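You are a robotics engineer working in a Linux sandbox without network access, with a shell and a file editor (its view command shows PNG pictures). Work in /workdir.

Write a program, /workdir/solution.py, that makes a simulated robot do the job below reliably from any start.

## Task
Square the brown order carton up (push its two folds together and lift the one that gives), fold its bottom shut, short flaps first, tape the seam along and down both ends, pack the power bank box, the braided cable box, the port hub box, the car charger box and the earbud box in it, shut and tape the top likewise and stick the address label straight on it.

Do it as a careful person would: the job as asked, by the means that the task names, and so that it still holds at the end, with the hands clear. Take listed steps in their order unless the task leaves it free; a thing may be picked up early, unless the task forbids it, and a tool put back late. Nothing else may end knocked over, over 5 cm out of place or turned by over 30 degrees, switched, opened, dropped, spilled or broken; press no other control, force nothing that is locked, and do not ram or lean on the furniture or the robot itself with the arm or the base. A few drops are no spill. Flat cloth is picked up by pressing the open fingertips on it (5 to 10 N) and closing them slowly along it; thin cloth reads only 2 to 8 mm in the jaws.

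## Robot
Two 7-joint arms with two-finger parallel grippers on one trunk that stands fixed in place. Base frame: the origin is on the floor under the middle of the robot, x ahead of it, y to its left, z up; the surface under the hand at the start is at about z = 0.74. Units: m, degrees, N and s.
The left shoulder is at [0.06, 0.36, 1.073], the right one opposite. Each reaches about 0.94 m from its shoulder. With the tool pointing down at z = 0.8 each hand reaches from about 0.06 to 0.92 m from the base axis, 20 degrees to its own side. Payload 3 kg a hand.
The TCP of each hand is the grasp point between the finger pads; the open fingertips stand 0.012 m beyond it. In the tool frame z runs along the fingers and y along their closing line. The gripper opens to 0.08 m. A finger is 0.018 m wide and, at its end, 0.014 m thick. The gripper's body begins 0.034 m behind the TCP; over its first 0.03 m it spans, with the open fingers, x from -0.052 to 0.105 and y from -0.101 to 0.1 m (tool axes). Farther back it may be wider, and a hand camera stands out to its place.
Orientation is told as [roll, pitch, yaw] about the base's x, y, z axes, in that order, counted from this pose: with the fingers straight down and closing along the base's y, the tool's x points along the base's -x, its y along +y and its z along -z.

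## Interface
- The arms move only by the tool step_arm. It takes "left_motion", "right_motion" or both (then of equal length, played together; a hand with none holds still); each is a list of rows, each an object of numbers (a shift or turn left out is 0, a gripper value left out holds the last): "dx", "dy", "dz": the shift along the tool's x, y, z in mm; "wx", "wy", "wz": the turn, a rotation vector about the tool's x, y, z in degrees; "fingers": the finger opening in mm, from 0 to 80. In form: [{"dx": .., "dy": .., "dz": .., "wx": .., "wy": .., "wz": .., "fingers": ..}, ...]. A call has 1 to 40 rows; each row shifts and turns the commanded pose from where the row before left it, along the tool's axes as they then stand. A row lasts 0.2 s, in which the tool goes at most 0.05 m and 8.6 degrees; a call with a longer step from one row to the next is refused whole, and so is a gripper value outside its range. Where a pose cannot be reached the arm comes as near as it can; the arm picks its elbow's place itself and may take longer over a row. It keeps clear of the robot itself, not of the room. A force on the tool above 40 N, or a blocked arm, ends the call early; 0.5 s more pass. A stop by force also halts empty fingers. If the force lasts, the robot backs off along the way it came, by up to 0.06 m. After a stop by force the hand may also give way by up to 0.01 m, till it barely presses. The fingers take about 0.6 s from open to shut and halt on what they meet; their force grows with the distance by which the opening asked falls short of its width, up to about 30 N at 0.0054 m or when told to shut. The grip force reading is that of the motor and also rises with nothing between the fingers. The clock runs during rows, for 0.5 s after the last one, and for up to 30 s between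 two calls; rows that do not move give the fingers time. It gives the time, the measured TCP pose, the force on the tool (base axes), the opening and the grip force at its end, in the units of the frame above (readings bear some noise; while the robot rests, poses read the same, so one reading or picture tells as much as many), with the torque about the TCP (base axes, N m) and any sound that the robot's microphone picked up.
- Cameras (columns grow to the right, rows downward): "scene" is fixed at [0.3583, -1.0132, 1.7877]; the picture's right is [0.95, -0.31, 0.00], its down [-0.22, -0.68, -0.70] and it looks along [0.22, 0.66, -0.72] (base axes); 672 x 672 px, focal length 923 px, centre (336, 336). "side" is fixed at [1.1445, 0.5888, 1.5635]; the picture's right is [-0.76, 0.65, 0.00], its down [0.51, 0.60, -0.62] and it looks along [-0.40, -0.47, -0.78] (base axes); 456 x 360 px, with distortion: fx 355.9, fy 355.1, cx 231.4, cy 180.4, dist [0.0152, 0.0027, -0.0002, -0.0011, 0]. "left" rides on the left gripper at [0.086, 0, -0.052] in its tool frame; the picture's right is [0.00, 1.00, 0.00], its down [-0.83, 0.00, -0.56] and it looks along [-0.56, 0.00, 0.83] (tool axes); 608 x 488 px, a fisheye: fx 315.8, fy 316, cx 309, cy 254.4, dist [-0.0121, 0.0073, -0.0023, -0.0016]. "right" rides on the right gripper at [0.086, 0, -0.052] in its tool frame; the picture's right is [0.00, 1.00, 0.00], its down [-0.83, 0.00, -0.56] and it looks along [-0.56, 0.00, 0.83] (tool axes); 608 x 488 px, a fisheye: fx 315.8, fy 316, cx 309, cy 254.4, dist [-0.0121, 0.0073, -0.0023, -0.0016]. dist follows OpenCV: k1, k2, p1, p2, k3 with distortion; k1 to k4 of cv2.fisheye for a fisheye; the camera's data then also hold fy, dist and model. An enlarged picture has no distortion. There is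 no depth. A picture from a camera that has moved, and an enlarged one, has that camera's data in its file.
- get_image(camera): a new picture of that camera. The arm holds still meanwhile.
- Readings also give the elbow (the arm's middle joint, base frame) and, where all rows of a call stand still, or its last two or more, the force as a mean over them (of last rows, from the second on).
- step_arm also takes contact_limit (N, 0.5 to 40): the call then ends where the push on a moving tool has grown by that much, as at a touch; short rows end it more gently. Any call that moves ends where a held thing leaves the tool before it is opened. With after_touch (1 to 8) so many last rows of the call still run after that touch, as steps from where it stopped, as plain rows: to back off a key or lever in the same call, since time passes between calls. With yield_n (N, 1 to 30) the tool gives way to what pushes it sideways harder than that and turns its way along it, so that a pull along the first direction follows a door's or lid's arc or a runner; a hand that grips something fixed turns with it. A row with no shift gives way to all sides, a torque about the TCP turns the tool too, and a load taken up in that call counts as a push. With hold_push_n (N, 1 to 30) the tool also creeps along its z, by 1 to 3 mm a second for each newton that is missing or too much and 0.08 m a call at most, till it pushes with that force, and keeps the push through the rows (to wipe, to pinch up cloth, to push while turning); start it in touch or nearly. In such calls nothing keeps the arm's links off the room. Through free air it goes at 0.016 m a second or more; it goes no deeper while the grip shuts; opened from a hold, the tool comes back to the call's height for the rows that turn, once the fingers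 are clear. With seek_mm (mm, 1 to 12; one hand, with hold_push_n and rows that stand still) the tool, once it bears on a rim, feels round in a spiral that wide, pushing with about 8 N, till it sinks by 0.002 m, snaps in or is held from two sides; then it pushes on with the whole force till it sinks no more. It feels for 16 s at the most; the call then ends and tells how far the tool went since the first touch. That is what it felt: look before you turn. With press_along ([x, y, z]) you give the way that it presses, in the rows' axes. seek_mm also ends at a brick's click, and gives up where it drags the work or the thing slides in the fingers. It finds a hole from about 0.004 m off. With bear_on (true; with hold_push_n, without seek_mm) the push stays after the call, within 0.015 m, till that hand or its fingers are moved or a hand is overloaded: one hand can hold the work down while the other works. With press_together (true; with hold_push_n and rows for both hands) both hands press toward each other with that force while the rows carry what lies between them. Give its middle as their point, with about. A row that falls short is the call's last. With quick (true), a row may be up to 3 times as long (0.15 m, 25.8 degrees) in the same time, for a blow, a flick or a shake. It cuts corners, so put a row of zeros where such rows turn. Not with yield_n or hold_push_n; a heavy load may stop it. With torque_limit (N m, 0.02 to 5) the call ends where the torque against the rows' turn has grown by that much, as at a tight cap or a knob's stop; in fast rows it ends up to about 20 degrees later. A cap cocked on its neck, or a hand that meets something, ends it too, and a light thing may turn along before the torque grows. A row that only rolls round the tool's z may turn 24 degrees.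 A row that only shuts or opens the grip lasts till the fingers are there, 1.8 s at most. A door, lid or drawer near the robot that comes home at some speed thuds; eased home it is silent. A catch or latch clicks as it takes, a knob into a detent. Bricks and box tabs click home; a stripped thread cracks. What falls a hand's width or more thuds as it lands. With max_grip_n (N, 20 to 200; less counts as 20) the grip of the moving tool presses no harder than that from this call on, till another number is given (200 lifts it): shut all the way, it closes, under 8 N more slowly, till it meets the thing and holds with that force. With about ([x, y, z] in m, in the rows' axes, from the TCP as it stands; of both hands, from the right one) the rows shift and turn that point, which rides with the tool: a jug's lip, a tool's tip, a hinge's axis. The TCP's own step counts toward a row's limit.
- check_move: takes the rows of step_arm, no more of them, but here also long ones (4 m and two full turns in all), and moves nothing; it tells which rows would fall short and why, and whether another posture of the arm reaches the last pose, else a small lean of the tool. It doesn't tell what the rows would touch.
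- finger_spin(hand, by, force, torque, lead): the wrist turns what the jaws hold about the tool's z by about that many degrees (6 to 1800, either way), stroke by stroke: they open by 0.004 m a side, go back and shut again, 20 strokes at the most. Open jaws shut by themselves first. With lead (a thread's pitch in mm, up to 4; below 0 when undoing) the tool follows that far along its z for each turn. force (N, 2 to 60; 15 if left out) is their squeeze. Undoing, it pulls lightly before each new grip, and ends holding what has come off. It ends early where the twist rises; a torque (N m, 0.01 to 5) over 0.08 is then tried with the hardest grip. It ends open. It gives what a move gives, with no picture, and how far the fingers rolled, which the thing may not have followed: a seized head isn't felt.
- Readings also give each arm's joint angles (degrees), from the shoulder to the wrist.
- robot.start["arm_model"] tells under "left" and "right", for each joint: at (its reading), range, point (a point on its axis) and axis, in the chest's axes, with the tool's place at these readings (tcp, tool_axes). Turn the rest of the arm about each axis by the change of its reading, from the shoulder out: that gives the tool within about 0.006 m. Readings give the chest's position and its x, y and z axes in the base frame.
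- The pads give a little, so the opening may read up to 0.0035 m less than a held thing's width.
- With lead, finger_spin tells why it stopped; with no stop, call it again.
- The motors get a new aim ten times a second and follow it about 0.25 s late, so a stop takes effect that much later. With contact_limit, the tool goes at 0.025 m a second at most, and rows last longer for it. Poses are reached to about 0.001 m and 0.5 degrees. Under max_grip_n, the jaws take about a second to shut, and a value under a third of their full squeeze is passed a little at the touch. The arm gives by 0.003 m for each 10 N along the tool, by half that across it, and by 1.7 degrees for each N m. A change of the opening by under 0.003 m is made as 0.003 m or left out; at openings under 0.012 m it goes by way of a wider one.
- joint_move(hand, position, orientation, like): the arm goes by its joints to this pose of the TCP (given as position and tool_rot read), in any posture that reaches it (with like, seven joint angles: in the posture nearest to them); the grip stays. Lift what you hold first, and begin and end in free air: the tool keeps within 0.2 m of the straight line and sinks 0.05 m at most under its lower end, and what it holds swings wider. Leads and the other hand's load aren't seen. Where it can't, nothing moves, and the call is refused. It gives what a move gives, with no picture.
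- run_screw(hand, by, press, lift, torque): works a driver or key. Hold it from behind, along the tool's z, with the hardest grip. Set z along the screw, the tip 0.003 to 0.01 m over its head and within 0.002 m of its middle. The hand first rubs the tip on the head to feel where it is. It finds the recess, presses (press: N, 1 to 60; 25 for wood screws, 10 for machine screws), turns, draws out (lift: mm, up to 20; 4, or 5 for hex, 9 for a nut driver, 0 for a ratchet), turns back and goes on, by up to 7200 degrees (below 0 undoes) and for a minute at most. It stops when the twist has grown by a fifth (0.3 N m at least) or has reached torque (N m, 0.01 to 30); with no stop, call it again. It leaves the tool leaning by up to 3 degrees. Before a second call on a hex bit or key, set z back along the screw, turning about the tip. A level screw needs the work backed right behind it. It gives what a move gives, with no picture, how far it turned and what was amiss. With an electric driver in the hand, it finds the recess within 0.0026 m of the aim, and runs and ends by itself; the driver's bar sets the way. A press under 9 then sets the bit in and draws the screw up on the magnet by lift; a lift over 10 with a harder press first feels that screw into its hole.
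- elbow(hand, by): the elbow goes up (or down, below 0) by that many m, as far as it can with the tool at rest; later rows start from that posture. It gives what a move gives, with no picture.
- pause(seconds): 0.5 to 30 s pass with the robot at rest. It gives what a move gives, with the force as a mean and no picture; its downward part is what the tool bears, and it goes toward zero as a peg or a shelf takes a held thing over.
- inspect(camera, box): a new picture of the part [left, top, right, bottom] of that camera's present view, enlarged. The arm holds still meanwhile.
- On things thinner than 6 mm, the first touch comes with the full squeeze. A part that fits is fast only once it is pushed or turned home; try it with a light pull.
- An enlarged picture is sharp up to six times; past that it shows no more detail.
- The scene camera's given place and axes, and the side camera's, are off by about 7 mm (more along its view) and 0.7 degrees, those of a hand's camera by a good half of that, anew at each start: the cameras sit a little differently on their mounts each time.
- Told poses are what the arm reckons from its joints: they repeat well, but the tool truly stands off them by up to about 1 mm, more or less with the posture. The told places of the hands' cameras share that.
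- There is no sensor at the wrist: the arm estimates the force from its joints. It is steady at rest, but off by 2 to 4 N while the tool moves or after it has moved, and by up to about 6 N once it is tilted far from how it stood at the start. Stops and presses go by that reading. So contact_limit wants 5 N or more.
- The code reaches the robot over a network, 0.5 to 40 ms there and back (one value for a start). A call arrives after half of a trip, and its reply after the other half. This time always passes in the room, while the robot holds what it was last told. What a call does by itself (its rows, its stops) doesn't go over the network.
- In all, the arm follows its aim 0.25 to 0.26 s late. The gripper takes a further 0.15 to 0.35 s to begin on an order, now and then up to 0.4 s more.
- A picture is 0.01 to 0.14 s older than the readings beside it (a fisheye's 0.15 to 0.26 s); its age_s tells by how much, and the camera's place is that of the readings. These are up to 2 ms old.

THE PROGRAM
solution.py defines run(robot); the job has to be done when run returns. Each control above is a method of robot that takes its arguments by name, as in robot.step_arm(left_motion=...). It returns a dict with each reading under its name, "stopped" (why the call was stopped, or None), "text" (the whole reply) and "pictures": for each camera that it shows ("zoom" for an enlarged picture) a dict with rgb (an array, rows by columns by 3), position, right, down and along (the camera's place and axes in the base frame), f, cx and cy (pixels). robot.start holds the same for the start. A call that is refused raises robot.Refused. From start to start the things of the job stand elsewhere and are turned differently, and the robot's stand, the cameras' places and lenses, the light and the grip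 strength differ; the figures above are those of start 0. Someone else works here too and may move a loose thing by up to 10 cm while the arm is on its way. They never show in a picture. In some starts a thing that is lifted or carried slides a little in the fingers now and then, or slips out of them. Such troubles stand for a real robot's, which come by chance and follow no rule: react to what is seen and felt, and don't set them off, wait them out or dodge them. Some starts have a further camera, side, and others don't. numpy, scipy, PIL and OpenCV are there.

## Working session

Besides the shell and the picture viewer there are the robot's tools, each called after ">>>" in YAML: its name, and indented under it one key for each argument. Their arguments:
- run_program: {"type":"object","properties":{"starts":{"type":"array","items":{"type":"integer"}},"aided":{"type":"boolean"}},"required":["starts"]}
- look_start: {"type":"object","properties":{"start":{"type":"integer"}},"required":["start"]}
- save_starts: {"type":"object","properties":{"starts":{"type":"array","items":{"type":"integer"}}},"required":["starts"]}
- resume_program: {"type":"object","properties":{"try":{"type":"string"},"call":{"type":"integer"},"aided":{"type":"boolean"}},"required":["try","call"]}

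Start 0 reads:
t: 0.0
left_position: [0.4581, 0.294, 1.0024]
left_tool_rot: [0.0, 0.1, -0.1]
left_ft_force: [0.0, 0.0, 0.0]
left_moment: [0.0, 0.0, 0.0]
left_width: 0.08
left_gripper_force: 0.1
left_joint angles: [4.4, -19.8, 5.1, 150.5, 2.3, 49.3, 7.6]
left_elbow: [0.0301, 0.355, 1.398]
right_position: [0.6623, -0.1479, 1.0526]
right_tool_rot: [0.0, 0.1, -0.1]
right_ft_force: [0.0, 0.0, 0.0]
right_moment: [0.0, 0.0, 0.0]
right_width: 0.08
right_gripper_force: 0.0
right_joint angles: [15.2, 16.6, 4.7, 99.2, -1.5, 64.3, 20.4]
right_elbow: [0.2209, -0.3091, 1.3522]
chest position: [0.0001, 0.0002, 1.0729]
chest axes: [[1.0, -0.0004, 0.0], [0.0004, 1.0, 0.0], [0.0, 0.0, 1.0]]
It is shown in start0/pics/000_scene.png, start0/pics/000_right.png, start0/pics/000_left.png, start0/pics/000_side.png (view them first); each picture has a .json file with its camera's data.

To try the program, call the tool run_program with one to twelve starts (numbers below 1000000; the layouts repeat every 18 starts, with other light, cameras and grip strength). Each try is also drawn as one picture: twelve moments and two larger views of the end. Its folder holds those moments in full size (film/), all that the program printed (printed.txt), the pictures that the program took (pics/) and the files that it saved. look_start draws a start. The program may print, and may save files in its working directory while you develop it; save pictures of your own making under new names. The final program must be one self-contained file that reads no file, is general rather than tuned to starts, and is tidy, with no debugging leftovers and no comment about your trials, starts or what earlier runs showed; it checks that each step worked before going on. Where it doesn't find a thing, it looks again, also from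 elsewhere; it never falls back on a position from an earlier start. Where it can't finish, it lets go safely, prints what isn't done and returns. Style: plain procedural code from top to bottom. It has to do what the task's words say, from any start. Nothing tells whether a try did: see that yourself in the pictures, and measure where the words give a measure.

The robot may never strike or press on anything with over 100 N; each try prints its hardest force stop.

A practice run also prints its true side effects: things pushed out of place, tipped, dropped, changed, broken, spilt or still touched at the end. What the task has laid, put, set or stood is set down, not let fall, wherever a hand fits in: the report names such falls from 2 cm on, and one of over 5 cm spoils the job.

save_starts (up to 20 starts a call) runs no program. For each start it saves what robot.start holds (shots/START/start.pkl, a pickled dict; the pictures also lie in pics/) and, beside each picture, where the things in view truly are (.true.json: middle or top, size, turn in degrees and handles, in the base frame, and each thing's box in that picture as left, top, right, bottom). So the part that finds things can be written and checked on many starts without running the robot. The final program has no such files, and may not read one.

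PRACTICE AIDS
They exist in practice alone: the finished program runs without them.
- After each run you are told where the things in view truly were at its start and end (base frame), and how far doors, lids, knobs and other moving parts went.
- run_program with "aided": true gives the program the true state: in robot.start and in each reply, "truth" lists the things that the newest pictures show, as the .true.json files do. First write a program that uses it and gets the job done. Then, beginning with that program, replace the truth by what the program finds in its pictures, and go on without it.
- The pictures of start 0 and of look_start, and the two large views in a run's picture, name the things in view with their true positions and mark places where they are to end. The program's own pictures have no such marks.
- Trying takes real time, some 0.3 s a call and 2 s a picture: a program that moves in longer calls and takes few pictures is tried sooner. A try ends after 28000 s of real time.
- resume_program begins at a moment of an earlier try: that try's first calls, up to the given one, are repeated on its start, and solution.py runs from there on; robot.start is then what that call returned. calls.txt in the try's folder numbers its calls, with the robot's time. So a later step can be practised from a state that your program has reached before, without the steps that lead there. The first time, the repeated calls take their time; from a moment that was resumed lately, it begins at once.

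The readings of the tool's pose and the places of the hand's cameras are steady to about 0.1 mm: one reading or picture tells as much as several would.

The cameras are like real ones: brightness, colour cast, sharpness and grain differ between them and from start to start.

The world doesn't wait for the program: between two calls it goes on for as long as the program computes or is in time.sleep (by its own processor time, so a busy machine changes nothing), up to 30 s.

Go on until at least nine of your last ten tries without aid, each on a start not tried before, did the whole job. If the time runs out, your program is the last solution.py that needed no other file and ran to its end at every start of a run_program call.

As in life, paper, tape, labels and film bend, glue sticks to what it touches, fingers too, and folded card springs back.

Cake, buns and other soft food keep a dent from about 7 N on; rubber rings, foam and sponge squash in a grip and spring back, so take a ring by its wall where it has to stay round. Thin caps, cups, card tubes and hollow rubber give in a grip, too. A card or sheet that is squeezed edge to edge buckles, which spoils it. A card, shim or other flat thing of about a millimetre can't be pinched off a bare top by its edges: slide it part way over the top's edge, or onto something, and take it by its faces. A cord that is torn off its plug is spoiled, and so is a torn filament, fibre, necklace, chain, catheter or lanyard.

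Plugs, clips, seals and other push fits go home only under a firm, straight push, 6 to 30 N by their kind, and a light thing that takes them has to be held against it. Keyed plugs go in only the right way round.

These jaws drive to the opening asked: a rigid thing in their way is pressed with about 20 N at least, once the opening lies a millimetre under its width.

```bash
cd /workdir; ls -laR . | head -60; nproc; free -g; python3 -c "import sys, numpy, scipy, cv2, PIL; print(sys.version, numpy.__version__, scipy.__version__, cv2.__version__, PIL.__version__)"
```

```text
.:
total 16
drwxr-xr-x  4 agent agent 4096 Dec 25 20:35 .
drwxr-xr-x 22 root  root  4096 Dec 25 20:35 ..
drwxr-xr-x  2 agent agent 4096 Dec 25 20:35 pics
drwxr-xr-x  3 agent agent 4096 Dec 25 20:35 start0

./pics:
total 8
drwxr-xr-x 2 agent agent 4096 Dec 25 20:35 .
drwxr-xr-x 4 agent agent 4096 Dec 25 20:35 ..

./start0:
total 12
drwxr-xr-x 3 agent agent 4096 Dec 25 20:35 .
drwxr-xr-x 4 agent agent 4096 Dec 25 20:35 ..
drwxr-xr-x 2 agent agent 4096 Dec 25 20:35 pics

./start0/pics:
total 1576
drwxr-xr-x 2 agent agent   4096 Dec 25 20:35 .
drwxr-xr-x 3 agent agent   4096 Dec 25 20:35 ..
-rw-r--r-- 1 agent agent    275 Jan  1  1970 000_left.json
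-rw-r--r-- 1 agent agent 330870 Jan  1  1970 000_left.png
-rw-r--r-- 1 agent agent    275 Jan  1  1970 000_right.json
-rw-r--r-- 1 agent agent 379199 Jan  1  1970 000_right.png
-rw-r--r-- 1 agent agent    198 Jan  1  1970 000_scene.json
-rw-r--r-- 1 agent agent 587938 Jan  1  1970 000_scene.png
-rw-r--r-- 1 agent agent    276 Jan  1  1970 000_side.json
-rw-r--r-- 1 agent agent 282702 Jan  1  1970 000_side.png
2
               total        used        free      shared  buff/cache   available
Mem:               3           0           3           0           0           3
Swap:              0           0           0
3.13.15 (main, Aug  5 2026, 12:25:43) [GCC 15.3.0] 2.3.5 1.16.1 4.12.0 12.3.0
```

View /workdir/start0/pics/000_scene.png

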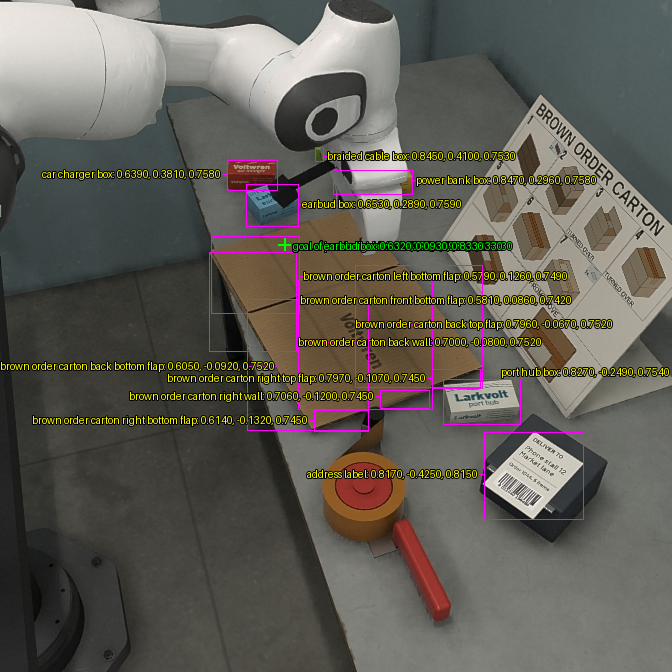

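View /workdir/start0/pics/000_right.png

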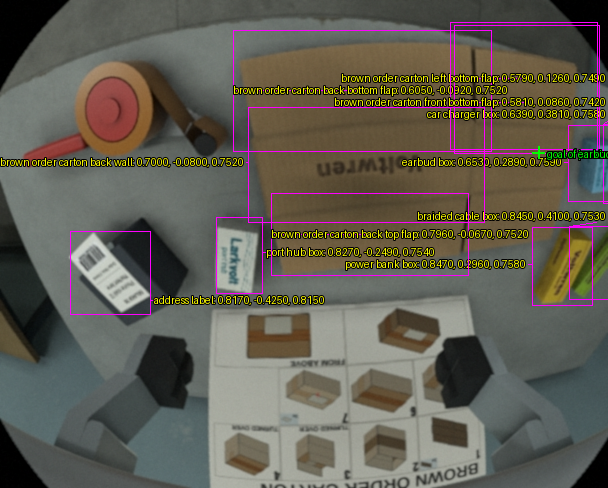

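View /workdir/start0/pics/000_left.png

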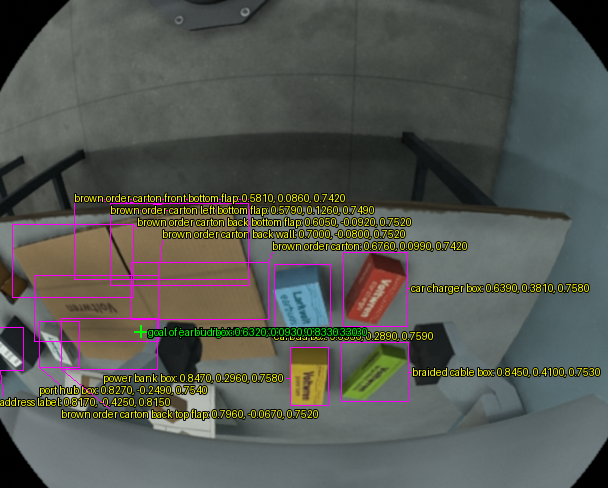

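View /workdir/start0/pics/000_side.png

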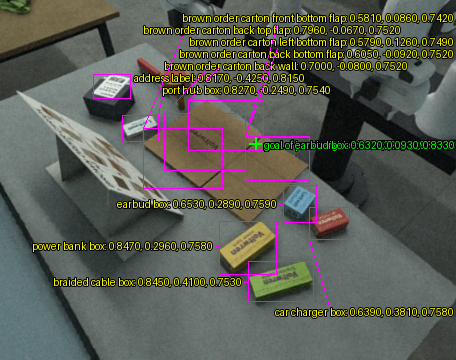

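>>> save_starts:
  starts: [0,1,2,3,4,5,6,7,8,9,10,11,12,13,14,15,16,17]

```text
shots/0: start.pkl, pics/000_scene.true.json, pics/000_right.true.json, pics/000_left.true.json, pics/000_side.true.json
shots/1: start.pkl, pics/000_scene.true.json, pics/000_right.true.json, pics/000_left.true.json, pics/000_side.true.json
shots/2: start.pkl, pics/000_scene.true.json, pics/000_right.true.json, pics/000_left.true.json, pics/000_side.true.json
shots/3: start.pkl, pics/000_scene.true.json, pics/000_right.true.json, pics/000_left.true.json, pics/000_side.true.json
shots/4: start.pkl, pics/000_scene.true.json, pics/000_right.true.json, pics/000_left.true.json, pics/000_side.true.json
shots/5: start.pkl, pics/000_scene.true.json, pics/000_right.true.json, pics/000_left.true.json, pics/000_side.true.json
shots/6: start.pkl, pics/000_scene.true.json, pics/000_right.true.json, pics/000_left.true.json, pics/000_side.true.json
shots/7: start.pkl, pics/000_scene.true.json, pics/000_right.true.json, pics/000_left.true.json, pics/000_side.true.json
shots/8: start.pkl, pics/000_scene.true.json, pics/000_right.true.json, pics/000_left.true.json, pics/000_side.true.json
shots/9: start.pkl, pics/000_scene.true.json, pics/000_right.true.json, pics/000_left.true.json, pics/000_side.true.json
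shots/10: start.pkl, pics/000_scene.true.json, pics/000_right.true.json, pics/000_left.true.json, pics/000_side.true.json
shots/11: start.pkl, pics/000_scene.true.json, pics/000_right.true.json, pics/000_left.true.json, pics/000_side.true.json
shots/12: start.pkl, pics/000_scene.true.json, pics/000_right.true.json, pics/000_left.true.json, pics/000_side.true.json
shots/13: start.pkl, pics/000_scene.true.json, pics/000_right.true.json, pics/000_left.true.json, pics/000_side.true.json
shots/14: start.pkl, pics/000_scene.true.json, pics/000_right.true.json, pics/000_left.true.json, pics/000_side.true.json
shots/15: start.pkl, pics/000_scene.true.json, pics/000_right.true.json, pics/000_left.true.json, pics/000_side.true.json
shots/16: start.pkl, pics/000_scene.true.json, pics/000_right.true.json, pics/000_left.true.json, pics/000_side.true.json
shots/17: start.pkl, pics/000_scene.true.json, pics/000_right.true.json, pics/000_left.true.json, pics/000_side.true.json
```

```bash
cd /workdir; cat start0/pics/*.json; ls -R | head -80
```

```text
{"position": [0.3719, 0.2938, 1.0543], "right": [-0.0006, 1.0, -0.0007], "down": [0.8275, 0.0009, 0.5615], "along": [0.5615, -0.0003, -0.8275], "f": 315.8, "cx": 309.0, "cy": 254.4, "fy": 316.0, "dist": [-0.0121, 0.0073, -0.0023, -0.0016], "model": "fisheye", "age_s": 0.202}{"position": [0.5776, -0.1466, 1.1045], "right": [-0.0009, 1.0, -0.0002], "down": [0.8271, 0.0009, 0.5621], "along": [0.5621, 0.0003, -0.8271], "f": 315.8, "cx": 309.0, "cy": 254.4, "fy": 316.0, "dist": [-0.0121, 0.0073, -0.0023, -0.0016], "model": "fisheye", "age_s": 0.225}{"position": [0.3583, -1.0132, 1.7877], "right": [0.9509, -0.3097, 0.0], "down": [-0.2218, -0.681, -0.6979], "along": [0.2161, 0.6636, -0.7162], "f": 923.2, "cx": 336.0, "cy": 336.0, "age_s": 0.057}{"position":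 [1.1445, 0.5888, 1.5635], "right": [-0.7623, 0.6472, 0.0], "down": [0.5077, 0.598, -0.6202], "along": [-0.4014, -0.4728, -0.7844], "f": 355.9, "cx": 231.4, "cy": 180.4, "fy": 355.1, "dist": [0.0152, 0.0027, -0.0002, -0.0011, 0], "model": "radial", "age_s": 0.109}.:
pics
shots
start0

./pics:

./shots:
0
1
10
11
12
13
14
15
16
17
2
3
4
5
6
7
8
9

./shots/0:
pics
start.pkl

./shots/0/pics:
000_left.json
000_left.png
000_left.true.json
000_right.json
000_right.png
000_right.true.json
000_scene.json
000_scene.png
000_scene.true.json
000_side.json
000_side.png
000_side.true.json

./shots/1:
pics
start.pkl

./shots/1/pics:
000_left.json
000_left.png
000_left.true.json
000_right.json
000_right.png
000_right.true.json
000_scene.json
000_scene.png
000_scene.true.json
000_side.json
000_side.png
000_side.true.json

./shots/10:
pics
start.pkl

./shots/10/pics:
000_left.json
000_left.png
000_left.true.json
000_right.json
000_right.png
000_right.true.json
000_scene.json
000_scene.png
000_scene.true.json
000_side.json
000_side.png
000_side.true.json
```

```bash
cd /workdir; cat shots/0/pics/000_scene.true.json; echo; python3 -c "
import pickle
s=pickle.load(open('shots/0/start.pkl','rb'))
for k,v in s.items():
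    if k=='pictures':
        for c,p in v.items(): print(c,{a:(b.shape if a=='rgb' else b) for a,b in p.items()})
    else: print(repr(k),':',repr(v))
"
```

```text
{"time_s": 0.0, "things": [{"name": "brown order carton", "centre": [0.676, 0.099, 0.742], "size": [0.26, 0.101, 0.004], "yaw": -82.0, "tilt": 0, "foot_top_z": [0.74, 0.743]}, {"name": "power bank box", "centre": [0.847, 0.296, 0.758], "size": [0.135, 0.058, 0.036], "yaw": -2.0, "tilt": 0, "foot_top_z": [0.74, 0.776], "box": [333, 170, 412, 194]}, {"name": "brown order carton inside", "top": [0.632, 0.093, 0.833], "size": [0.248, 0.168], "yaw": -82.0}, {"name": "braided cable box", "centre": [0.845, 0.41, 0.753], "size": [0.14, 0.05, 0.026], "yaw": -23.0, "tilt": 0, "foot_top_z": [0.74, 0.766], "box": [315, 147, 323, 161]}, {"name": "port hub box", "centre": [0.827, -0.249, 0.754], "size": [0.1, 0.052, 0.028], "yaw": -11.0, "tilt": 0, "foot_top_z": [0.74, 0.768], "box": [443, 379, 520, 424]}, {"name": "car charger box", "centre": [0.639, 0.381, 0.758], "size": [0.088, 0.045, 0.036], "yaw": -18.0, "tilt": 0, "foot_top_z": [0.74, 0.776], "box": [227, 160, 277, 190]}, {"name": "earbud box", "centre": [0.653, 0.289, 0.759], "size": [0.075, 0.056, 0.038], "yaw": 13.0, "tilt": 0, "foot_top_z": [0.74, 0.778], "box": [246, 184, 298, 226]}, {"name": "address label", "centre": [0.817, -0.425, 0.815], "size": [0.076, 0.114, 0.0], "yaw": -60.0, "tilt": 0, "foot_top_z": [0.814, 0.816], "box": [484, 432, 583, 519]}, {"name": "brown order carton back wall", "centre": [0.7, -0.08, 0.752], "moves": "turns", "axis": [-0.99, -0.13, 0.0], "pivot": [0.718, -0.208, 0.75], "now": 178.0, "shut_open": [90.0, 0.0], "box": [298, 279, 432, 409]}, {"name": "brown order carton back bottom flap", "centre": [0.605, -0.092, 0.752], "handles":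 [[0.574, -0.139, 0.752]], "moves": "turns", "axis": [0.13, -0.99, 0.0], "pivot": [0.65, -0.086, 0.752], "now": 0.0, "shut_open": [90.0, 0.0], "box": [247, 299, 368, 430]}, {"name": "brown order carton right bottom flap", "centre": [0.614, -0.132, 0.745], "handles": [[0.573, -0.108, 0.744]], "moves": "turns", "axis": [-0.13, 0.99, -0.03], "pivot": [0.66, -0.126, 0.745], "now": -0.0, "shut_open": [90.0, 0.0], "box": [314, 410, 368, 431]}, {"name": "brown order carton right wall", "centre": [0.706, -0.12, 0.745], "moves": "turns", "axis": [-0.99, -0.13, 0.0], "pivot": [0.694, -0.03, 0.743], "now": 2.0, "shut_open": [90.0, 0.0], "box": [380, 390, 429, 408]}, {"name": "brown order carton left bottom flap", "centre": [0.579, 0.126, 0.749], "handles": [[0.546, 0.092, 0.75]], "moves": "turns", "axis": [0.13, -0.99, 0.03], "pivot": [0.625, 0.132, 0.749], "now": 0.0, "shut_open": [90.0, 0.0], "box": [211, 236, 299, 313]}, {"name": "brown order carton right top flap", "centre": [0.797, -0.107, 0.745], "handles": [[0.834, -0.102, 0.745]], "moves": "turns", "axis": [0.13, -0.99, 0.03], "pivot": [0.752, -0.113, 0.745], "now": -0.0, "shut_open": [90.0, 0.0], "box": [432, 369, 480, 388]}, {"name": "brown order carton back top flap", "centre": [0.796, -0.067, 0.752], "handles": [[0.833, -0.062, 0.752]], "moves": "turns", "axis": [-0.13, 0.99, 0.0], "pivot": [0.751, -0.073, 0.752], "now": 0.0, "shut_open": [90.0, 0.0], "box": [355, 265, 482, 387]}, {"name": "brown order carton front bottom flap", "centre": [0.581, 0.086, 0.742], "handles": [[0.538, 0.123, 0.742]], "moves": "turns", "axis": [-0.13, 0.99, 0.0], "pivot": [0.626, 0.092, 0.742], "now": 0.0, "shut_open": [90.0, 0.0], "box": [209, 252, 296, 351]}]}
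'stopped' : None
'text' : 't: 0.0\nleft_position: [0.4581, 0.294, 1.0024]\nleft_tool_rot: [0.0, 0.1, -0.1]\nleft_ft_force: [0.0, 0.0, 0.0]\nleft_moment: [0.0, 0.0, 0.0]\nleft_width: 0.08\nleft_gripper_force: 0.1\nleft_joint angles: [4.4, -19.8, 5.1, 150.5, 2.3, 49.3, 7.6]\nleft_elbow: [0.0301, 0.355, 1.398]\nright_position: [0.6623, -0.1479, 1.0526]\nright_tool_rot: [0.0, 0.1, -0.1]\nright_ft_force: [0.0, 0.0, 0.0]\nright_moment: [0.0, 0.0, 0.0]\nright_width: 0.08\nright_gripper_force: 0.0\nright_joint angles: [15.2, 16.6, 4.7, 99.2, -1.5, 64.3, 20.4]\nright_elbow: [0.2209, -0.3091, 1.3522]\nchest position: [0.0001, 0.0002, 1.0729]\nchest axes: [[1.0, -0.0004, 0.0], [0.0004, 1.0, 0.0], [0.0, 0.0, 1.0]]'
't' : 0.0
'left_position' : [0.4581, 0.294, 1.0024]
'left_tool_rot' : [0.0, 0.1, -0.1]
'left_ft_force' : [0.0, 0.0, 0.0]
'left_moment' : [0.0, 0.0, 0.0]
'left_width' : 0.08
'left_gripper_force' : 0.1
'left_joint angles' : [4.4, -19.8, 5.1, 150.5, 2.3, 49.3, 7.6]
'left_elbow' : [0.0301, 0.355, 1.398]
'right_position' : [0.6623, -0.1479, 1.0526]
'right_tool_rot' : [0.0, 0.1, -0.1]
'right_ft_force' : [0.0, 0.0, 0.0]
'right_moment' : [0.0, 0.0, 0.0]
'right_width' : 0.08
'right_gripper_force' : 0.0
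'right_joint angles' : [15.2, 16.6, 4.7, 99.2, -1.5, 64.3, 20.4]
'right_elbow' : [0.2209, -0.3091, 1.3522]
'chest position' : [0.0001, 0.0002, 1.0729]
'chest axes' : [[1.0, -0.0004, 0.0], [0.0004, 1.0, 0.0], [0.0, 0.0, 1.0]]
scene {'position': array([ 0.3583, -1.0132,  1.7877]), 'right': array([ 0.9509, -0.3097,  0.    ]), 'down': array([-0.2218, -0.681 , -0.6979]), 'along': array([ 0.2161,  0.6636, -0.7162]), 'f': 923.2, 'cx': 336.0, 'cy': 336.0, 'age_s': 0.057, 'rgb': (672, 672, 3)}
right {'position': array([ 0.5776, -0.1466,  1.1045]), 'right': array([-9.e-04,  1.e+00, -2.e-04]), 'down': array([0.8271, 0.0009, 0.5621]), 'along': array([ 5.621e-01,  3.000e-04, -8.271e-01]), 'f': 315.8, 'cx': 309.0, 'cy': 254.4, 'fy': 316.0, 'dist': array([-0.0121,  0.0073, -0.0023, -0.0016]), 'model': 'fisheye', 'age_s': 0.225, 'rgb': (488, 608, 3)}
left {'position': array([0.3719, 0.2938, 1.0543]), 'right': array([-6.e-04,  1.e+00, -7.e-04]), 'down': array([0.8275, 0.0009, 0.5615]), 'along': array([ 5.615e-01, -3.000e-04, -8.275e-01]), 'f': 315.8, 'cx': 309.0, 'cy': 254.4, 'fy': 316.0, 'dist': array([-0.0121,  0.0073, -0.0023, -0.0016]), 'model': 'fisheye', 'age_s': 0.202, 'rgb': (488, 608, 3)}
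side {'position': array([1.1445, 0.5888, 1.5635]), 'right': array([-0.7623,  0.6472,  0.    ]), 'down': array([ 0.5077,  0.598 , -0.6202]), 'along': array([-0.4014, -0.4728, -0.7844]), 'f': 355.9, 'cx': 231.4, 'cy': 180.4, 'fy': 355.1, 'dist': array([ 0.0152,  0.0027, -0.0002, -0.0011,  0.    ]), 'model': 'radial', 'age_s': 0.109, 'rgb': (360, 456, 3)}
'arm_model' : {'left': {'at': [4.35, -19.78, 5.06, 150.51, 2.31, 49.32, 7.57], 'range': [[-164.0, 164.0], [-99.0, 99.0], [-164.0, 164.0], [6.0, 174.0], [-164.0, 164.0], [-33.0, 179.0], [-209.0, 119.0]], 'point': [[0.06, 0.36, 0.0], [0.06, 0.36, 0.0], [-0.0466, 0.3681, 0.2974], [0.0299, 0.355, 0.3252], [0.371, 0.3059, 0.1367], [0.371, 0.3059, 0.1367], [0.4581, 0.2942, 0.0296]], 'axis': [[0.0, 0.0, -1.0], [0.0759, 0.9971, 0.0], [0.3374, -0.0257, -0.941], [0.1584, 0.9869, 0.0299], [-0.7504, 0.1007, 0.6532], [0.1324, 0.9912, -0.0007], [0.0019, 0.0004, 1.0]], 'slides': [False, False, False, False, False, False, False], 'tcp': [0.4579, 0.2942, -0.0704], 'tool_axes': [[-1.0, 0.0007, 0.0019], [0.0007, 1.0, -0.0004], [-0.0019, -0.0004, -1.0]]}, 'right': {'at': [15.25, 16.63, 4.66, 99.19, -1.46, 64.29, 20.39], 'range': [[-164.0, 164.0], [-99.0, 99.0], [-164.0, 164.0], [6.0, 174.0], [-164.0, 164.0], [-33.0, 179.0], [-209.0, 119.0]], 'point': [[0.06, -0.36, 0.0], [0.06, -0.36, 0.0], [0.1473, -0.3362, 0.3028], [0.2215, -0.309, 0.2792], [0.5801, -0.1782, 0.1866], [0.5801, -0.1782, 0.1866], [0.6625, -0.1476, 0.0795]], 'axis': [[0.0, 0.0, 1.0], [-0.263, 0.9648, 0.0], [0.2762, 0.0753, 0.9581], [-0.3373, 0.9411, 0.0233], [0.8443, 0.3133, -0.4346], [-0.3478, 0.9376, 0.0003], [-0.001, 0.0, -1.0]], 'slides': [False, False, False, False, False, False, False], 'tcp': [0.6624, -0.1476, -0.0205], 'tool_axes': [[-1.0, 0.0006, 0.001], [0.0006, 1.0,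 0.0], [-0.001, 0.0, -1.0]]}}
```

View /workdir/shots/0/pics/000_scene.png

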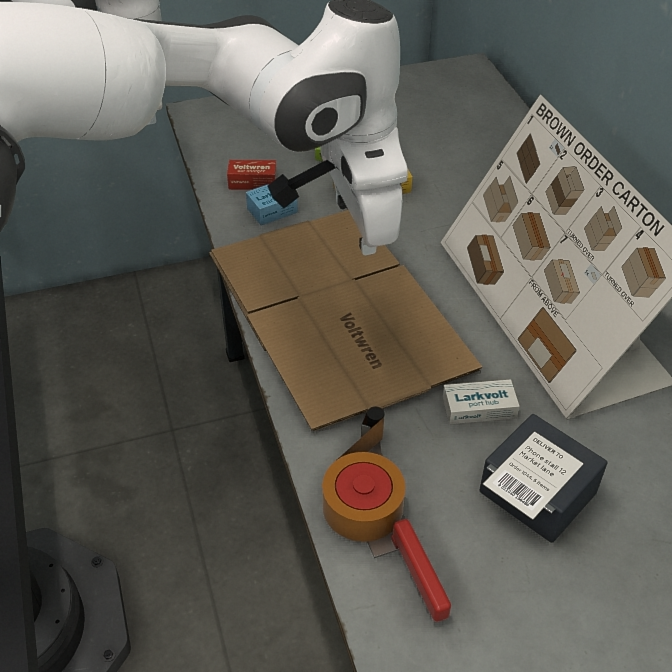

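```bash
cd /workdir; mkdir -p v; python3 -c "
from PIL import Image
for k in range(2):
    im=Image.new('RGB',(672*3,672*3))
    for i in range(9):
        im.paste(Image.open(f'shots/{k*9+i}/pics/000_scene.png').resize((672,672)),((i%3)*672,(i//3)*672))
    im.save(f'v/scenes{k}.png')
"
python3 - <<'E'
import json,glob,pickle
for s in range(18):
    th={}
    for f in glob.glob(f'shots/{s}/pics/*.true.json'):
        for t in json.load(open(f))['things']: th[t['name']]=t
    st=pickle.load(open(f'shots/{s}/start.pkl','rb'))
    print('==',s,list(st['pictures']),st['left_position'],st['right_position'],st['chest position'], st['pictures']['scene']['position'])
    for n,t in th.items():
        if 'moves' not in t: print('   ',n,t.get('centre',t.get('top')),t['size'],t['yaw'],t.get('foot_top_z'))
E
```

```text
== 0 ['scene', 'right', 'left', 'side'] [0.4581, 0.294, 1.0024] [0.6623, -0.1479, 1.0526] [0.0001, 0.0002, 1.0729] [ 0.3583 -1.0132  1.7877]
    brown order carton [0.676, 0.099, 0.742] [0.26, 0.101, 0.004] -82.0 [0.74, 0.743]
    power bank box [0.847, 0.296, 0.758] [0.135, 0.058, 0.036] -2.0 [0.74, 0.776]
    brown order carton inside [0.632, 0.093, 0.833] [0.248, 0.168] -82.0 None
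    braided cable box [0.845, 0.41, 0.753] [0.14, 0.05, 0.026] -23.0 [0.74, 0.766]
    port hub box [0.827, -0.249, 0.754] [0.1, 0.052, 0.028] -11.0 [0.74, 0.768]
    car charger box [0.639, 0.381, 0.758] [0.088, 0.045, 0.036] -18.0 [0.74, 0.776]
    earbud box [0.653, 0.289, 0.759] [0.075, 0.056, 0.038] 13.0 [0.74, 0.778]
    address label [0.817, -0.425, 0.815] [0.076, 0.114, 0.0] -60.0 [0.814, 0.816]
== 1 ['scene', 'right', 'left', 'side'] [0.3171, 0.692, 1.0044] [0.4092, -0.5931, 1.0203] [-0.0, 0.0001, 1.073] [ 0.1453 -0.7268  2.1257]
    brown order carton [0.66, 0.108, 0.742] [0.26, 0.101, 0.004] -90.0 [0.74, 0.743]
    power bank box [0.841, 0.274, 0.758] [0.135, 0.058, 0.036] -4.0 [0.74, 0.776]
    brown order carton inside [0.615, 0.107, 0.833] [0.248, 0.168] -90.0 None
    braided cable box [0.861, 0.403, 0.753] [0.14, 0.05, 0.026] 12.0 [0.74, 0.766]
    port hub box [0.882, -0.192, 0.754] [0.1, 0.052, 0.028] 2.0 [0.74, 0.768]
    car charger box [0.604, 0.369, 0.758] [0.088, 0.045, 0.036] -12.0 [0.74, 0.776]
    earbud box [0.694, 0.288, 0.759] [0.075, 0.056, 0.038] -1.0 [0.74, 0.778]
    address label [0.868, -0.394, 0.815] [0.076, 0.114, 0.0] -105.0 [0.814, 0.816]
    red tape gun [0.625, -0.444, 0.769] [0.307, 0.125, 0.058] 96.0 [0.74, 0.798]
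== 2 ['scene', 'right', 'left', 'side'] [0.3349, 0.6775, 1.0176] [0.3965, -0.611, 1.0729] [0.0, -0.0, 1.073] [ 0.3535 -1.0093  1.9881]
    brown order carton [0.707, 0.053, 0.742] [0.26, 0.101, 0.004] -83.0 [0.74, 0.743]
    power bank box [0.861, 0.281, 0.758] [0.135, 0.058, 0.036] 3.0 [0.74, 0.776]
    brown order carton inside [0.663, 0.047, 0.833] [0.248, 0.168] -83.0 None
    braided cable box [0.85, 0.413, 0.753] [0.14, 0.05, 0.026] -32.0 [0.74, 0.766]
    port hub box [0.905, -0.258, 0.754] [0.1, 0.052, 0.028] 9.0 [0.74, 0.768]
    car charger box [0.661, 0.368, 0.758] [0.088, 0.045, 0.036] -11.0 [0.74, 0.776]
    earbud box [0.63, 0.263, 0.759] [0.075, 0.056, 0.038] 26.0 [0.74, 0.778]
    address label [0.899, -0.394, 0.815] [0.076, 0.114, 0.0] -120.0 [0.814, 0.816]
    red tape gun [0.627, -0.424, 0.769] [0.307, 0.125, 0.058] 90.0 [0.74, 0.798]
== 3 ['scene', 'right', 'left', 'side'] [0.5521, 0.2684, 1.0378] [0.5586, -0.2014, 1.0541] [0.0001, 0.0001, 1.073] [0.6016 0.7887 1.4985]
    brown order carton [0.696, 0.085, 0.742] [0.26, 0.101, 0.004] -87.0 [0.74, 0.743]
    power bank box [0.819, 0.278, 0.758] [0.135, 0.058, 0.036] -3.0 [0.74, 0.776]
    brown order carton inside [0.651, 0.083, 0.833] [0.248, 0.168] -87.0 None
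    braided cable box [0.884, 0.401, 0.753] [0.14, 0.05, 0.026] 11.0 [0.74, 0.766]
    port hub box [0.779, -0.251, 0.754] [0.1, 0.052, 0.028] -1.0 [0.74, 0.768]
    car charger box [0.679, 0.394, 0.758] [0.088, 0.045, 0.036] -25.0 [0.74, 0.776]
    earbud box [0.647, 0.268, 0.759] [0.075, 0.056, 0.038] 9.0 [0.74, 0.778]
    address label [0.784, -0.434, 0.815] [0.076, 0.114, 0.0] -105.0 [0.814, 0.816]
    red tape gun [0.635, -0.422, 0.769] [0.307, 0.125, 0.058] 90.0 [0.74, 0.798]
== 4 ['scene', 'right', 'left', 'side'] [0.4974, 0.351, 1.0474] [0.6604, -0.1718, 1.0065] [0.0001, 0.0001, 1.073] [1.1028 0.503  1.649 ]
    brown order carton [0.686, 0.094, 0.742] [0.26, 0.101, 0.004] -92.0 [0.74, 0.743]
    power bank box [0.823, 0.29, 0.758] [0.135, 0.058, 0.036] -7.0 [0.74, 0.776]
    brown order carton inside [0.641, 0.096, 0.833] [0.248, 0.168] -92.0 None
    braided cable box [0.847, 0.417, 0.753] [0.14, 0.05, 0.026] 11.0 [0.74, 0.766]
    port hub box [0.813, -0.274, 0.754] [0.1, 0.052, 0.028] -25.0 [0.74, 0.768]
    car charger box [0.679, 0.41, 0.758] [0.088, 0.045, 0.036] 27.0 [0.74, 0.776]
    earbud box [0.69, 0.284, 0.759] [0.075, 0.056, 0.038] -3.0 [0.74, 0.778]
    address label [0.886, -0.409, 0.815] [0.076, 0.114, 0.0] -81.0 [0.814, 0.816]
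    red tape gun [0.647, -0.437, 0.769] [0.307, 0.125, 0.058] 82.0 [0.74, 0.798]
== 5 ['scene', 'right', 'left', 'side'] [0.5762, 0.379, 1.0371] [0.4046, -0.5997, 0.9941] [-0.0001, 0.0001, 1.0732] [ 0.1079 -0.6407  2.054 ]
    brown order carton [0.726, 0.101, 0.742] [0.26, 0.101, 0.004] -93.0 [0.74, 0.743]
    power bank box [0.814, 0.293, 0.758] [0.135, 0.058, 0.036] 0.0 [0.74, 0.776]
    brown order carton inside [0.682, 0.104, 0.833] [0.248, 0.168] -93.0 None
    braided cable box [0.829, 0.404, 0.753] [0.14, 0.05, 0.026] 1.0 [0.74, 0.766]
    port hub box [0.921, -0.282, 0.754] [0.1, 0.052, 0.028] 7.0 [0.74, 0.768]
    car charger box [0.677, 0.381, 0.758] [0.088, 0.045, 0.036] -25.0 [0.74, 0.776]
    earbud box [0.659, 0.284, 0.759] [0.075, 0.056, 0.038] -2.0 [0.74, 0.778]
    address label [0.856, -0.418, 0.815] [0.076, 0.114, 0.0] -123.0 [0.814, 0.816]
    red tape gun [0.625, -0.395, 0.769] [0.307, 0.125, 0.058] 90.0 [0.74, 0.798]
== 6 ['scene', 'right', 'left', 'side'] [0.549, 0.2732, 1.0439] [0.6242, -0.1267, 1.0514] [-0.0, 0.0002, 1.073] [ 0.2038 -0.5973  1.4599]
    brown order carton [0.693, 0.073, 0.742] [0.26, 0.101, 0.004] -85.0 [0.74, 0.743]
    power bank box [0.859, 0.284, 0.758] [0.135, 0.058, 0.036] -10.0 [0.74, 0.776]
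    brown order carton inside [0.649, 0.07, 0.833] [0.248, 0.168] -85.0 None
    braided cable box [0.838, 0.4, 0.753] [0.14, 0.05, 0.026] 21.0 [0.74, 0.766]
    port hub box [0.92, -0.217, 0.754] [0.1, 0.052, 0.028] 22.0 [0.74, 0.768]
    car charger box [0.667, 0.351, 0.758] [0.088, 0.045, 0.036] -6.0 [0.74, 0.776]
    earbud box [0.637, 0.266, 0.759] [0.075, 0.056, 0.038] 8.0 [0.74, 0.778]
    address label [0.799, -0.39, 0.815] [0.076, 0.114, 0.0] -97.0 [0.814, 0.816]
== 7 ['scene', 'right', 'left', 'side'] [0.5687, 0.3174, 1.0748] [0.4943, -0.1802, 1.0885] [0.0001, 0.0001, 1.0731] [0.8398 0.659  1.6047]
    brown order carton [0.689, 0.075, 0.742] [0.26, 0.101, 0.004] -79.0 [0.74, 0.743]
    power bank box [0.816, 0.277, 0.758] [0.135, 0.058, 0.036] -7.0 [0.74, 0.776]
    brown order carton inside [0.646, 0.066, 0.833] [0.248, 0.168] -79.0 None
    braided cable box [0.851, 0.396, 0.753] [0.14, 0.05, 0.026] -12.0 [0.74, 0.766]
    port hub box [0.799, -0.305, 0.754] [0.1, 0.052, 0.028] 9.0 [0.74, 0.768]
    car charger box [0.655, 0.408, 0.758] [0.088, 0.045, 0.036] -2.0 [0.74, 0.776]
    earbud box [0.69, 0.272, 0.759] [0.075, 0.056, 0.038] -2.0 [0.74, 0.778]
    address label [0.937, -0.423, 0.815] [0.076, 0.114, 0.0] -88.0 [0.814, 0.816]
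    red tape gun [0.649, -0.419, 0.769] [0.307, 0.125, 0.058] 86.0 [0.74, 0.798]
== 8 ['scene', 'right', 'left', 'side'] [0.5146, 0.3028, 0.9927] [0.4925, -0.1762, 1.0438] [0.0, 0.0001, 1.073] [0.5784 0.7937 1.46  ]
    brown order carton [0.679, 0.08, 0.742] [0.26, 0.101, 0.004] -76.0 [0.74, 0.743]
    power bank box [0.834, 0.283, 0.758] [0.135, 0.058, 0.036] 12.0 [0.74, 0.776]
    brown order carton inside [0.636, 0.07, 0.833] [0.248, 0.168] -76.0 None
    braided cable box [0.854, 0.412, 0.753] [0.14, 0.05, 0.026] -3.0 [0.74, 0.766]
    port hub box [0.806, -0.29, 0.754] [0.1, 0.052, 0.028] -18.0 [0.74, 0.768]
    car charger box [0.673, 0.396, 0.758] [0.088, 0.045, 0.036] 6.0 [0.74, 0.776]
    earbud box [0.65, 0.287, 0.759] [0.075, 0.056, 0.038] -28.0 [0.74, 0.778]
    address label [0.929, -0.37, 0.815] [0.076, 0.114, 0.0] -106.0 [0.814, 0.816]
    red tape gun [0.652, -0.403, 0.769] [0.307, 0.125, 0.058] 97.0 [0.74, 0.798]
== 9 ['scene', 'right', 'left', 'side'] [0.4578, 0.3324, 1.0854] [0.4065, -0.5967, 1.0003] [-0.0001, 0.0, 1.0729] [0.4589 0.7911 1.4758]
    brown order carton [0.66, 0.099, 0.742] [0.26, 0.101, 0.004] -83.0 [0.74, 0.743]
    power bank box [0.847, 0.271, 0.758] [0.135, 0.058, 0.036] -6.0 [0.74, 0.776]
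    brown order carton inside [0.616, 0.093, 0.833] [0.248, 0.168] -83.0 None
    braided cable box [0.836, 0.417, 0.753] [0.14, 0.05, 0.026] 19.0 [0.74, 0.766]
    port hub box [0.898, -0.252, 0.754] [0.1, 0.052, 0.028] 18.0 [0.74, 0.768]
    car charger box [0.62, 0.391, 0.758] [0.088, 0.045, 0.036] -16.0 [0.74, 0.776]
    earbud box [0.657, 0.294, 0.759] [0.075, 0.056, 0.038] 16.0 [0.74, 0.778]
    address label [0.938, -0.393, 0.815] [0.076, 0.114, 0.0] -76.0 [0.814, 0.816]
    red tape gun [0.652, -0.458, 0.769] [0.307, 0.125, 0.058] 88.0 [0.74, 0.798]
== 10 ['scene', 'right', 'left', 'side'] [0.5365, 0.2473, 1.0232] [0.5307, -0.1948, 1.0073] [-0.0, -0.0, 1.073] [ 0.9806 -0.7033  1.5669]
    brown order carton [0.692, 0.07, 0.742] [0.26, 0.101, 0.004] -98.0 [0.74, 0.743]
    power bank box [0.83, 0.278, 0.758] [0.135, 0.058, 0.036] 3.0 [0.74, 0.776]
    brown order carton inside [0.648, 0.075, 0.833] [0.248, 0.168] -98.0 None
    braided cable box [0.865, 0.368, 0.753] [0.14, 0.05, 0.026] 5.0 [0.74, 0.766]
    port hub box [0.883, -0.16, 0.754] [0.1, 0.052, 0.028] -7.0 [0.74, 0.768]
    car charger box [0.693, 0.39, 0.758] [0.088, 0.045, 0.036] 9.0 [0.74, 0.776]
    earbud box [0.686, 0.273, 0.759] [0.075, 0.056, 0.038] -19.0 [0.74, 0.778]
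    address label [0.797, -0.447, 0.815] [0.076, 0.114, 0.0] -111.0 [0.814, 0.816]
== 11 ['scene', 'right', 'left', 'side'] [0.4745, 0.2787, 1.0152] [0.5461, -0.1077, 1.0886] [0.0001, -0.0, 1.073] [0.5695 0.5415 1.6391]
    brown order carton [0.73, 0.09, 0.742] [0.26, 0.101, 0.004] -90.0 [0.74, 0.743]
    power bank box [0.825, 0.285, 0.758] [0.135, 0.058, 0.036] 1.0 [0.74, 0.776]
    brown order carton inside [0.685, 0.09, 0.833] [0.248, 0.168] -90.0 None
    braided cable box [0.83, 0.372, 0.753] [0.14, 0.05, 0.026] -1.0 [0.74, 0.766]
    port hub box [0.81, -0.28, 0.754] [0.1, 0.052, 0.028] 1.0 [0.74, 0.768]
    car charger box [0.68, 0.372, 0.758] [0.088, 0.045, 0.036] -2.0 [0.74, 0.776]
    earbud box [0.685, 0.285, 0.759] [0.075, 0.056, 0.038] 2.0 [0.74, 0.778]
    address label [0.815, -0.405, 0.815] [0.076, 0.114, 0.0] -90.0 [0.814, 0.816]
    red tape gun [0.646, -0.416, 0.769] [0.307, 0.125, 0.058] 92.0 [0.74, 0.798]
== 12 ['scene', 'right', 'left', 'side'] [0.6004, 0.2883, 1.0624] [0.6455, -0.188, 1.0811] [0.0, 0.0, 1.073] [ 0.2068 -0.9762  1.5932]
    brown order carton [0.73, 0.09, 0.742] [0.26, 0.101, 0.004] -90.0 [0.74, 0.743]
    power bank box [0.825, 0.285, 0.758] [0.135, 0.058, 0.036] 1.0 [0.74, 0.776]
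    brown order carton inside [0.685, 0.09, 0.833] [0.248, 0.168] -90.0 None
    braided cable box [0.83, 0.372, 0.753] [0.14, 0.05, 0.026] -1.0 [0.74, 0.766]
    port hub box [0.81, -0.28, 0.754] [0.1, 0.052, 0.028] 1.0 [0.74, 0.768]
    car charger box [0.68, 0.372, 0.758] [0.088, 0.045, 0.036] -2.0 [0.74, 0.776]
    earbud box [0.685, 0.285, 0.759] [0.075, 0.056, 0.038] 2.0 [0.74, 0.778]
    address label [0.815, -0.405, 0.815] [0.076, 0.114, 0.0] -90.0 [0.814, 0.816]
    red tape gun [0.646, -0.417, 0.769] [0.307, 0.125, 0.058] 92.0 [0.74, 0.798]
== 13 ['scene', 'right', 'left', 'side'] [0.5932, 0.3606, 0.9943] [0.6466, -0.2138, 1.0675] [-0.0, -0.0002, 1.0731] [-0.0776 -1.1578  1.8586]
    brown order carton [0.73, 0.09, 0.742] [0.26, 0.101, 0.004] -90.0 [0.74, 0.743]
    power bank box [0.825, 0.285, 0.758] [0.135, 0.058, 0.036] 1.0 [0.74, 0.776]
    brown order carton inside [0.685, 0.09, 0.833] [0.248, 0.168] -90.0 None
    braided cable box [0.83, 0.372, 0.753] [0.14, 0.05, 0.026] -1.0 [0.74, 0.766]
    port hub box [0.81, -0.28, 0.754] [0.1, 0.052, 0.028] 1.0 [0.74, 0.768]
    car charger box [0.68, 0.372, 0.758] [0.088, 0.045, 0.036] -2.0 [0.74, 0.776]
    earbud box [0.685, 0.285, 0.759] [0.075, 0.056, 0.038] 2.0 [0.74, 0.778]
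    address label [0.815, -0.405, 0.815] [0.076, 0.114, 0.0] -90.0 [0.814, 0.816]
    red tape gun [0.646, -0.417, 0.769] [0.307, 0.125, 0.058] 92.0 [0.74, 0.798]
== 14 ['scene', 'right', 'left', 'side'] [0.5938, 0.3186, 1.0383] [0.5994, -0.1317, 1.0098] [0.0002, 0.0001, 1.073] [ 0.2169 -0.6531  1.3718]
    brown order carton [0.73, 0.09, 0.742] [0.26, 0.101, 0.004] -90.0 [0.74, 0.743]
    power bank box [0.825, 0.285, 0.758] [0.135, 0.058, 0.036] 1.0 [0.74, 0.776]
    brown order carton inside [0.685, 0.09, 0.833] [0.248, 0.168] -90.0 None
    braided cable box [0.83, 0.372, 0.753] [0.14, 0.05, 0.026] -1.0 [0.74, 0.766]
    port hub box [0.81, -0.28, 0.754] [0.1, 0.052, 0.028] 1.0 [0.74, 0.768]
    car charger box [0.68, 0.372, 0.758] [0.088, 0.045, 0.036] -2.0 [0.74, 0.776]
    earbud box [0.685, 0.285, 0.759] [0.075, 0.056, 0.038] 2.0 [0.74, 0.778]
    address label [0.815, -0.405, 0.815] [0.076, 0.114, 0.0] -90.0 [0.814, 0.816]
== 15 ['scene', 'right', 'left', 'side'] [0.5659, 0.3523, 1.0811] [0.5523, -0.1093, 1.0643] [-0.0001, 0.0, 1.073] [ 0.1803 -0.556   1.4487]
    brown order carton [0.73, 0.09, 0.742] [0.26, 0.101, 0.004] -90.0 [0.74, 0.743]
    power bank box [0.825, 0.285, 0.758] [0.135, 0.058, 0.036] 1.0 [0.74, 0.776]
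    brown order carton inside [0.685, 0.09, 0.833] [0.248, 0.168] -90.0 None
    braided cable box [0.83, 0.372, 0.753] [0.14, 0.05, 0.026] -1.0 [0.74, 0.766]
    port hub box [0.81, -0.28, 0.754] [0.1, 0.052, 0.028] 1.0 [0.74, 0.768]
    car charger box [0.68, 0.372, 0.758] [0.088, 0.045, 0.036] -2.0 [0.74, 0.776]
    earbud box [0.685, 0.285, 0.759] [0.075, 0.056, 0.038] 2.0 [0.74, 0.778]
    address label [0.815, -0.405, 0.815] [0.076, 0.114, 0.0] -90.0 [0.814, 0.816]
== 16 ['scene', 'right', 'left', 'side'] [0.5682, 0.3155, 1.0481] [0.6299, -0.1176, 0.9967] [-0.0, -0.0002, 1.0729] [-0.0307 -0.8309  1.5584]
    brown order carton [0.73, 0.09, 0.742] [0.26, 0.101, 0.004] -90.0 [0.74, 0.743]
    power bank box [0.825, 0.285, 0.758] [0.135, 0.058, 0.036] 1.0 [0.74, 0.776]
    brown order carton inside [0.685, 0.09, 0.833] [0.248, 0.168] -90.0 None
    braided cable box [0.83, 0.372, 0.753] [0.14, 0.05, 0.026] -1.0 [0.74, 0.766]
    port hub box [0.81, -0.28, 0.754] [0.1, 0.052, 0.028] 1.0 [0.74, 0.768]
    car charger box [0.68, 0.372, 0.758] [0.088, 0.045, 0.036] -2.0 [0.74, 0.776]
    earbud box [0.685, 0.285, 0.759] [0.075, 0.056, 0.038] 2.0 [0.74, 0.778]
    address label [0.815, -0.405, 0.815] [0.076, 0.114, 0.0] -90.0 [0.814, 0.816]
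== 17 ['scene', 'right', 'left', 'side'] [0.5637, 0.2937, 1.089] [0.6477, -0.1968, 1.0685] [0.0001, 0.0001, 1.073] [0.5765 0.5215 1.6556]
    brown order carton [0.73, 0.09, 0.742] [0.26, 0.101, 0.004] -90.0 [0.74, 0.743]
    power bank box [0.825, 0.285, 0.758] [0.135, 0.058, 0.036] 1.0 [0.74, 0.776]
    brown order carton inside [0.685, 0.09, 0.833] [0.248, 0.168] -90.0 None
    braided cable box [0.83, 0.372, 0.753] [0.14, 0.05, 0.026] -1.0 [0.74, 0.766]
    port hub box [0.81, -0.28, 0.754] [0.1, 0.052, 0.028] 1.0 [0.74, 0.768]
    car charger box [0.68, 0.372, 0.758] [0.088, 0.045, 0.036] -2.0 [0.74, 0.776]
    earbud box [0.685, 0.285, 0.759] [0.075, 0.056, 0.038] 2.0 [0.74, 0.778]
    address label [0.815, -0.405, 0.815] [0.076, 0.114, 0.0] -90.0 [0.814, 0.816]
    red tape gun [0.646, -0.417, 0.769] [0.307, 0.125, 0.058] 92.0 [0.74, 0.798]
    label feeder [0.841, -0.405, 0.777] [0.12, 0.118, 0.075] -90.0 [0.74, 0.815]
```

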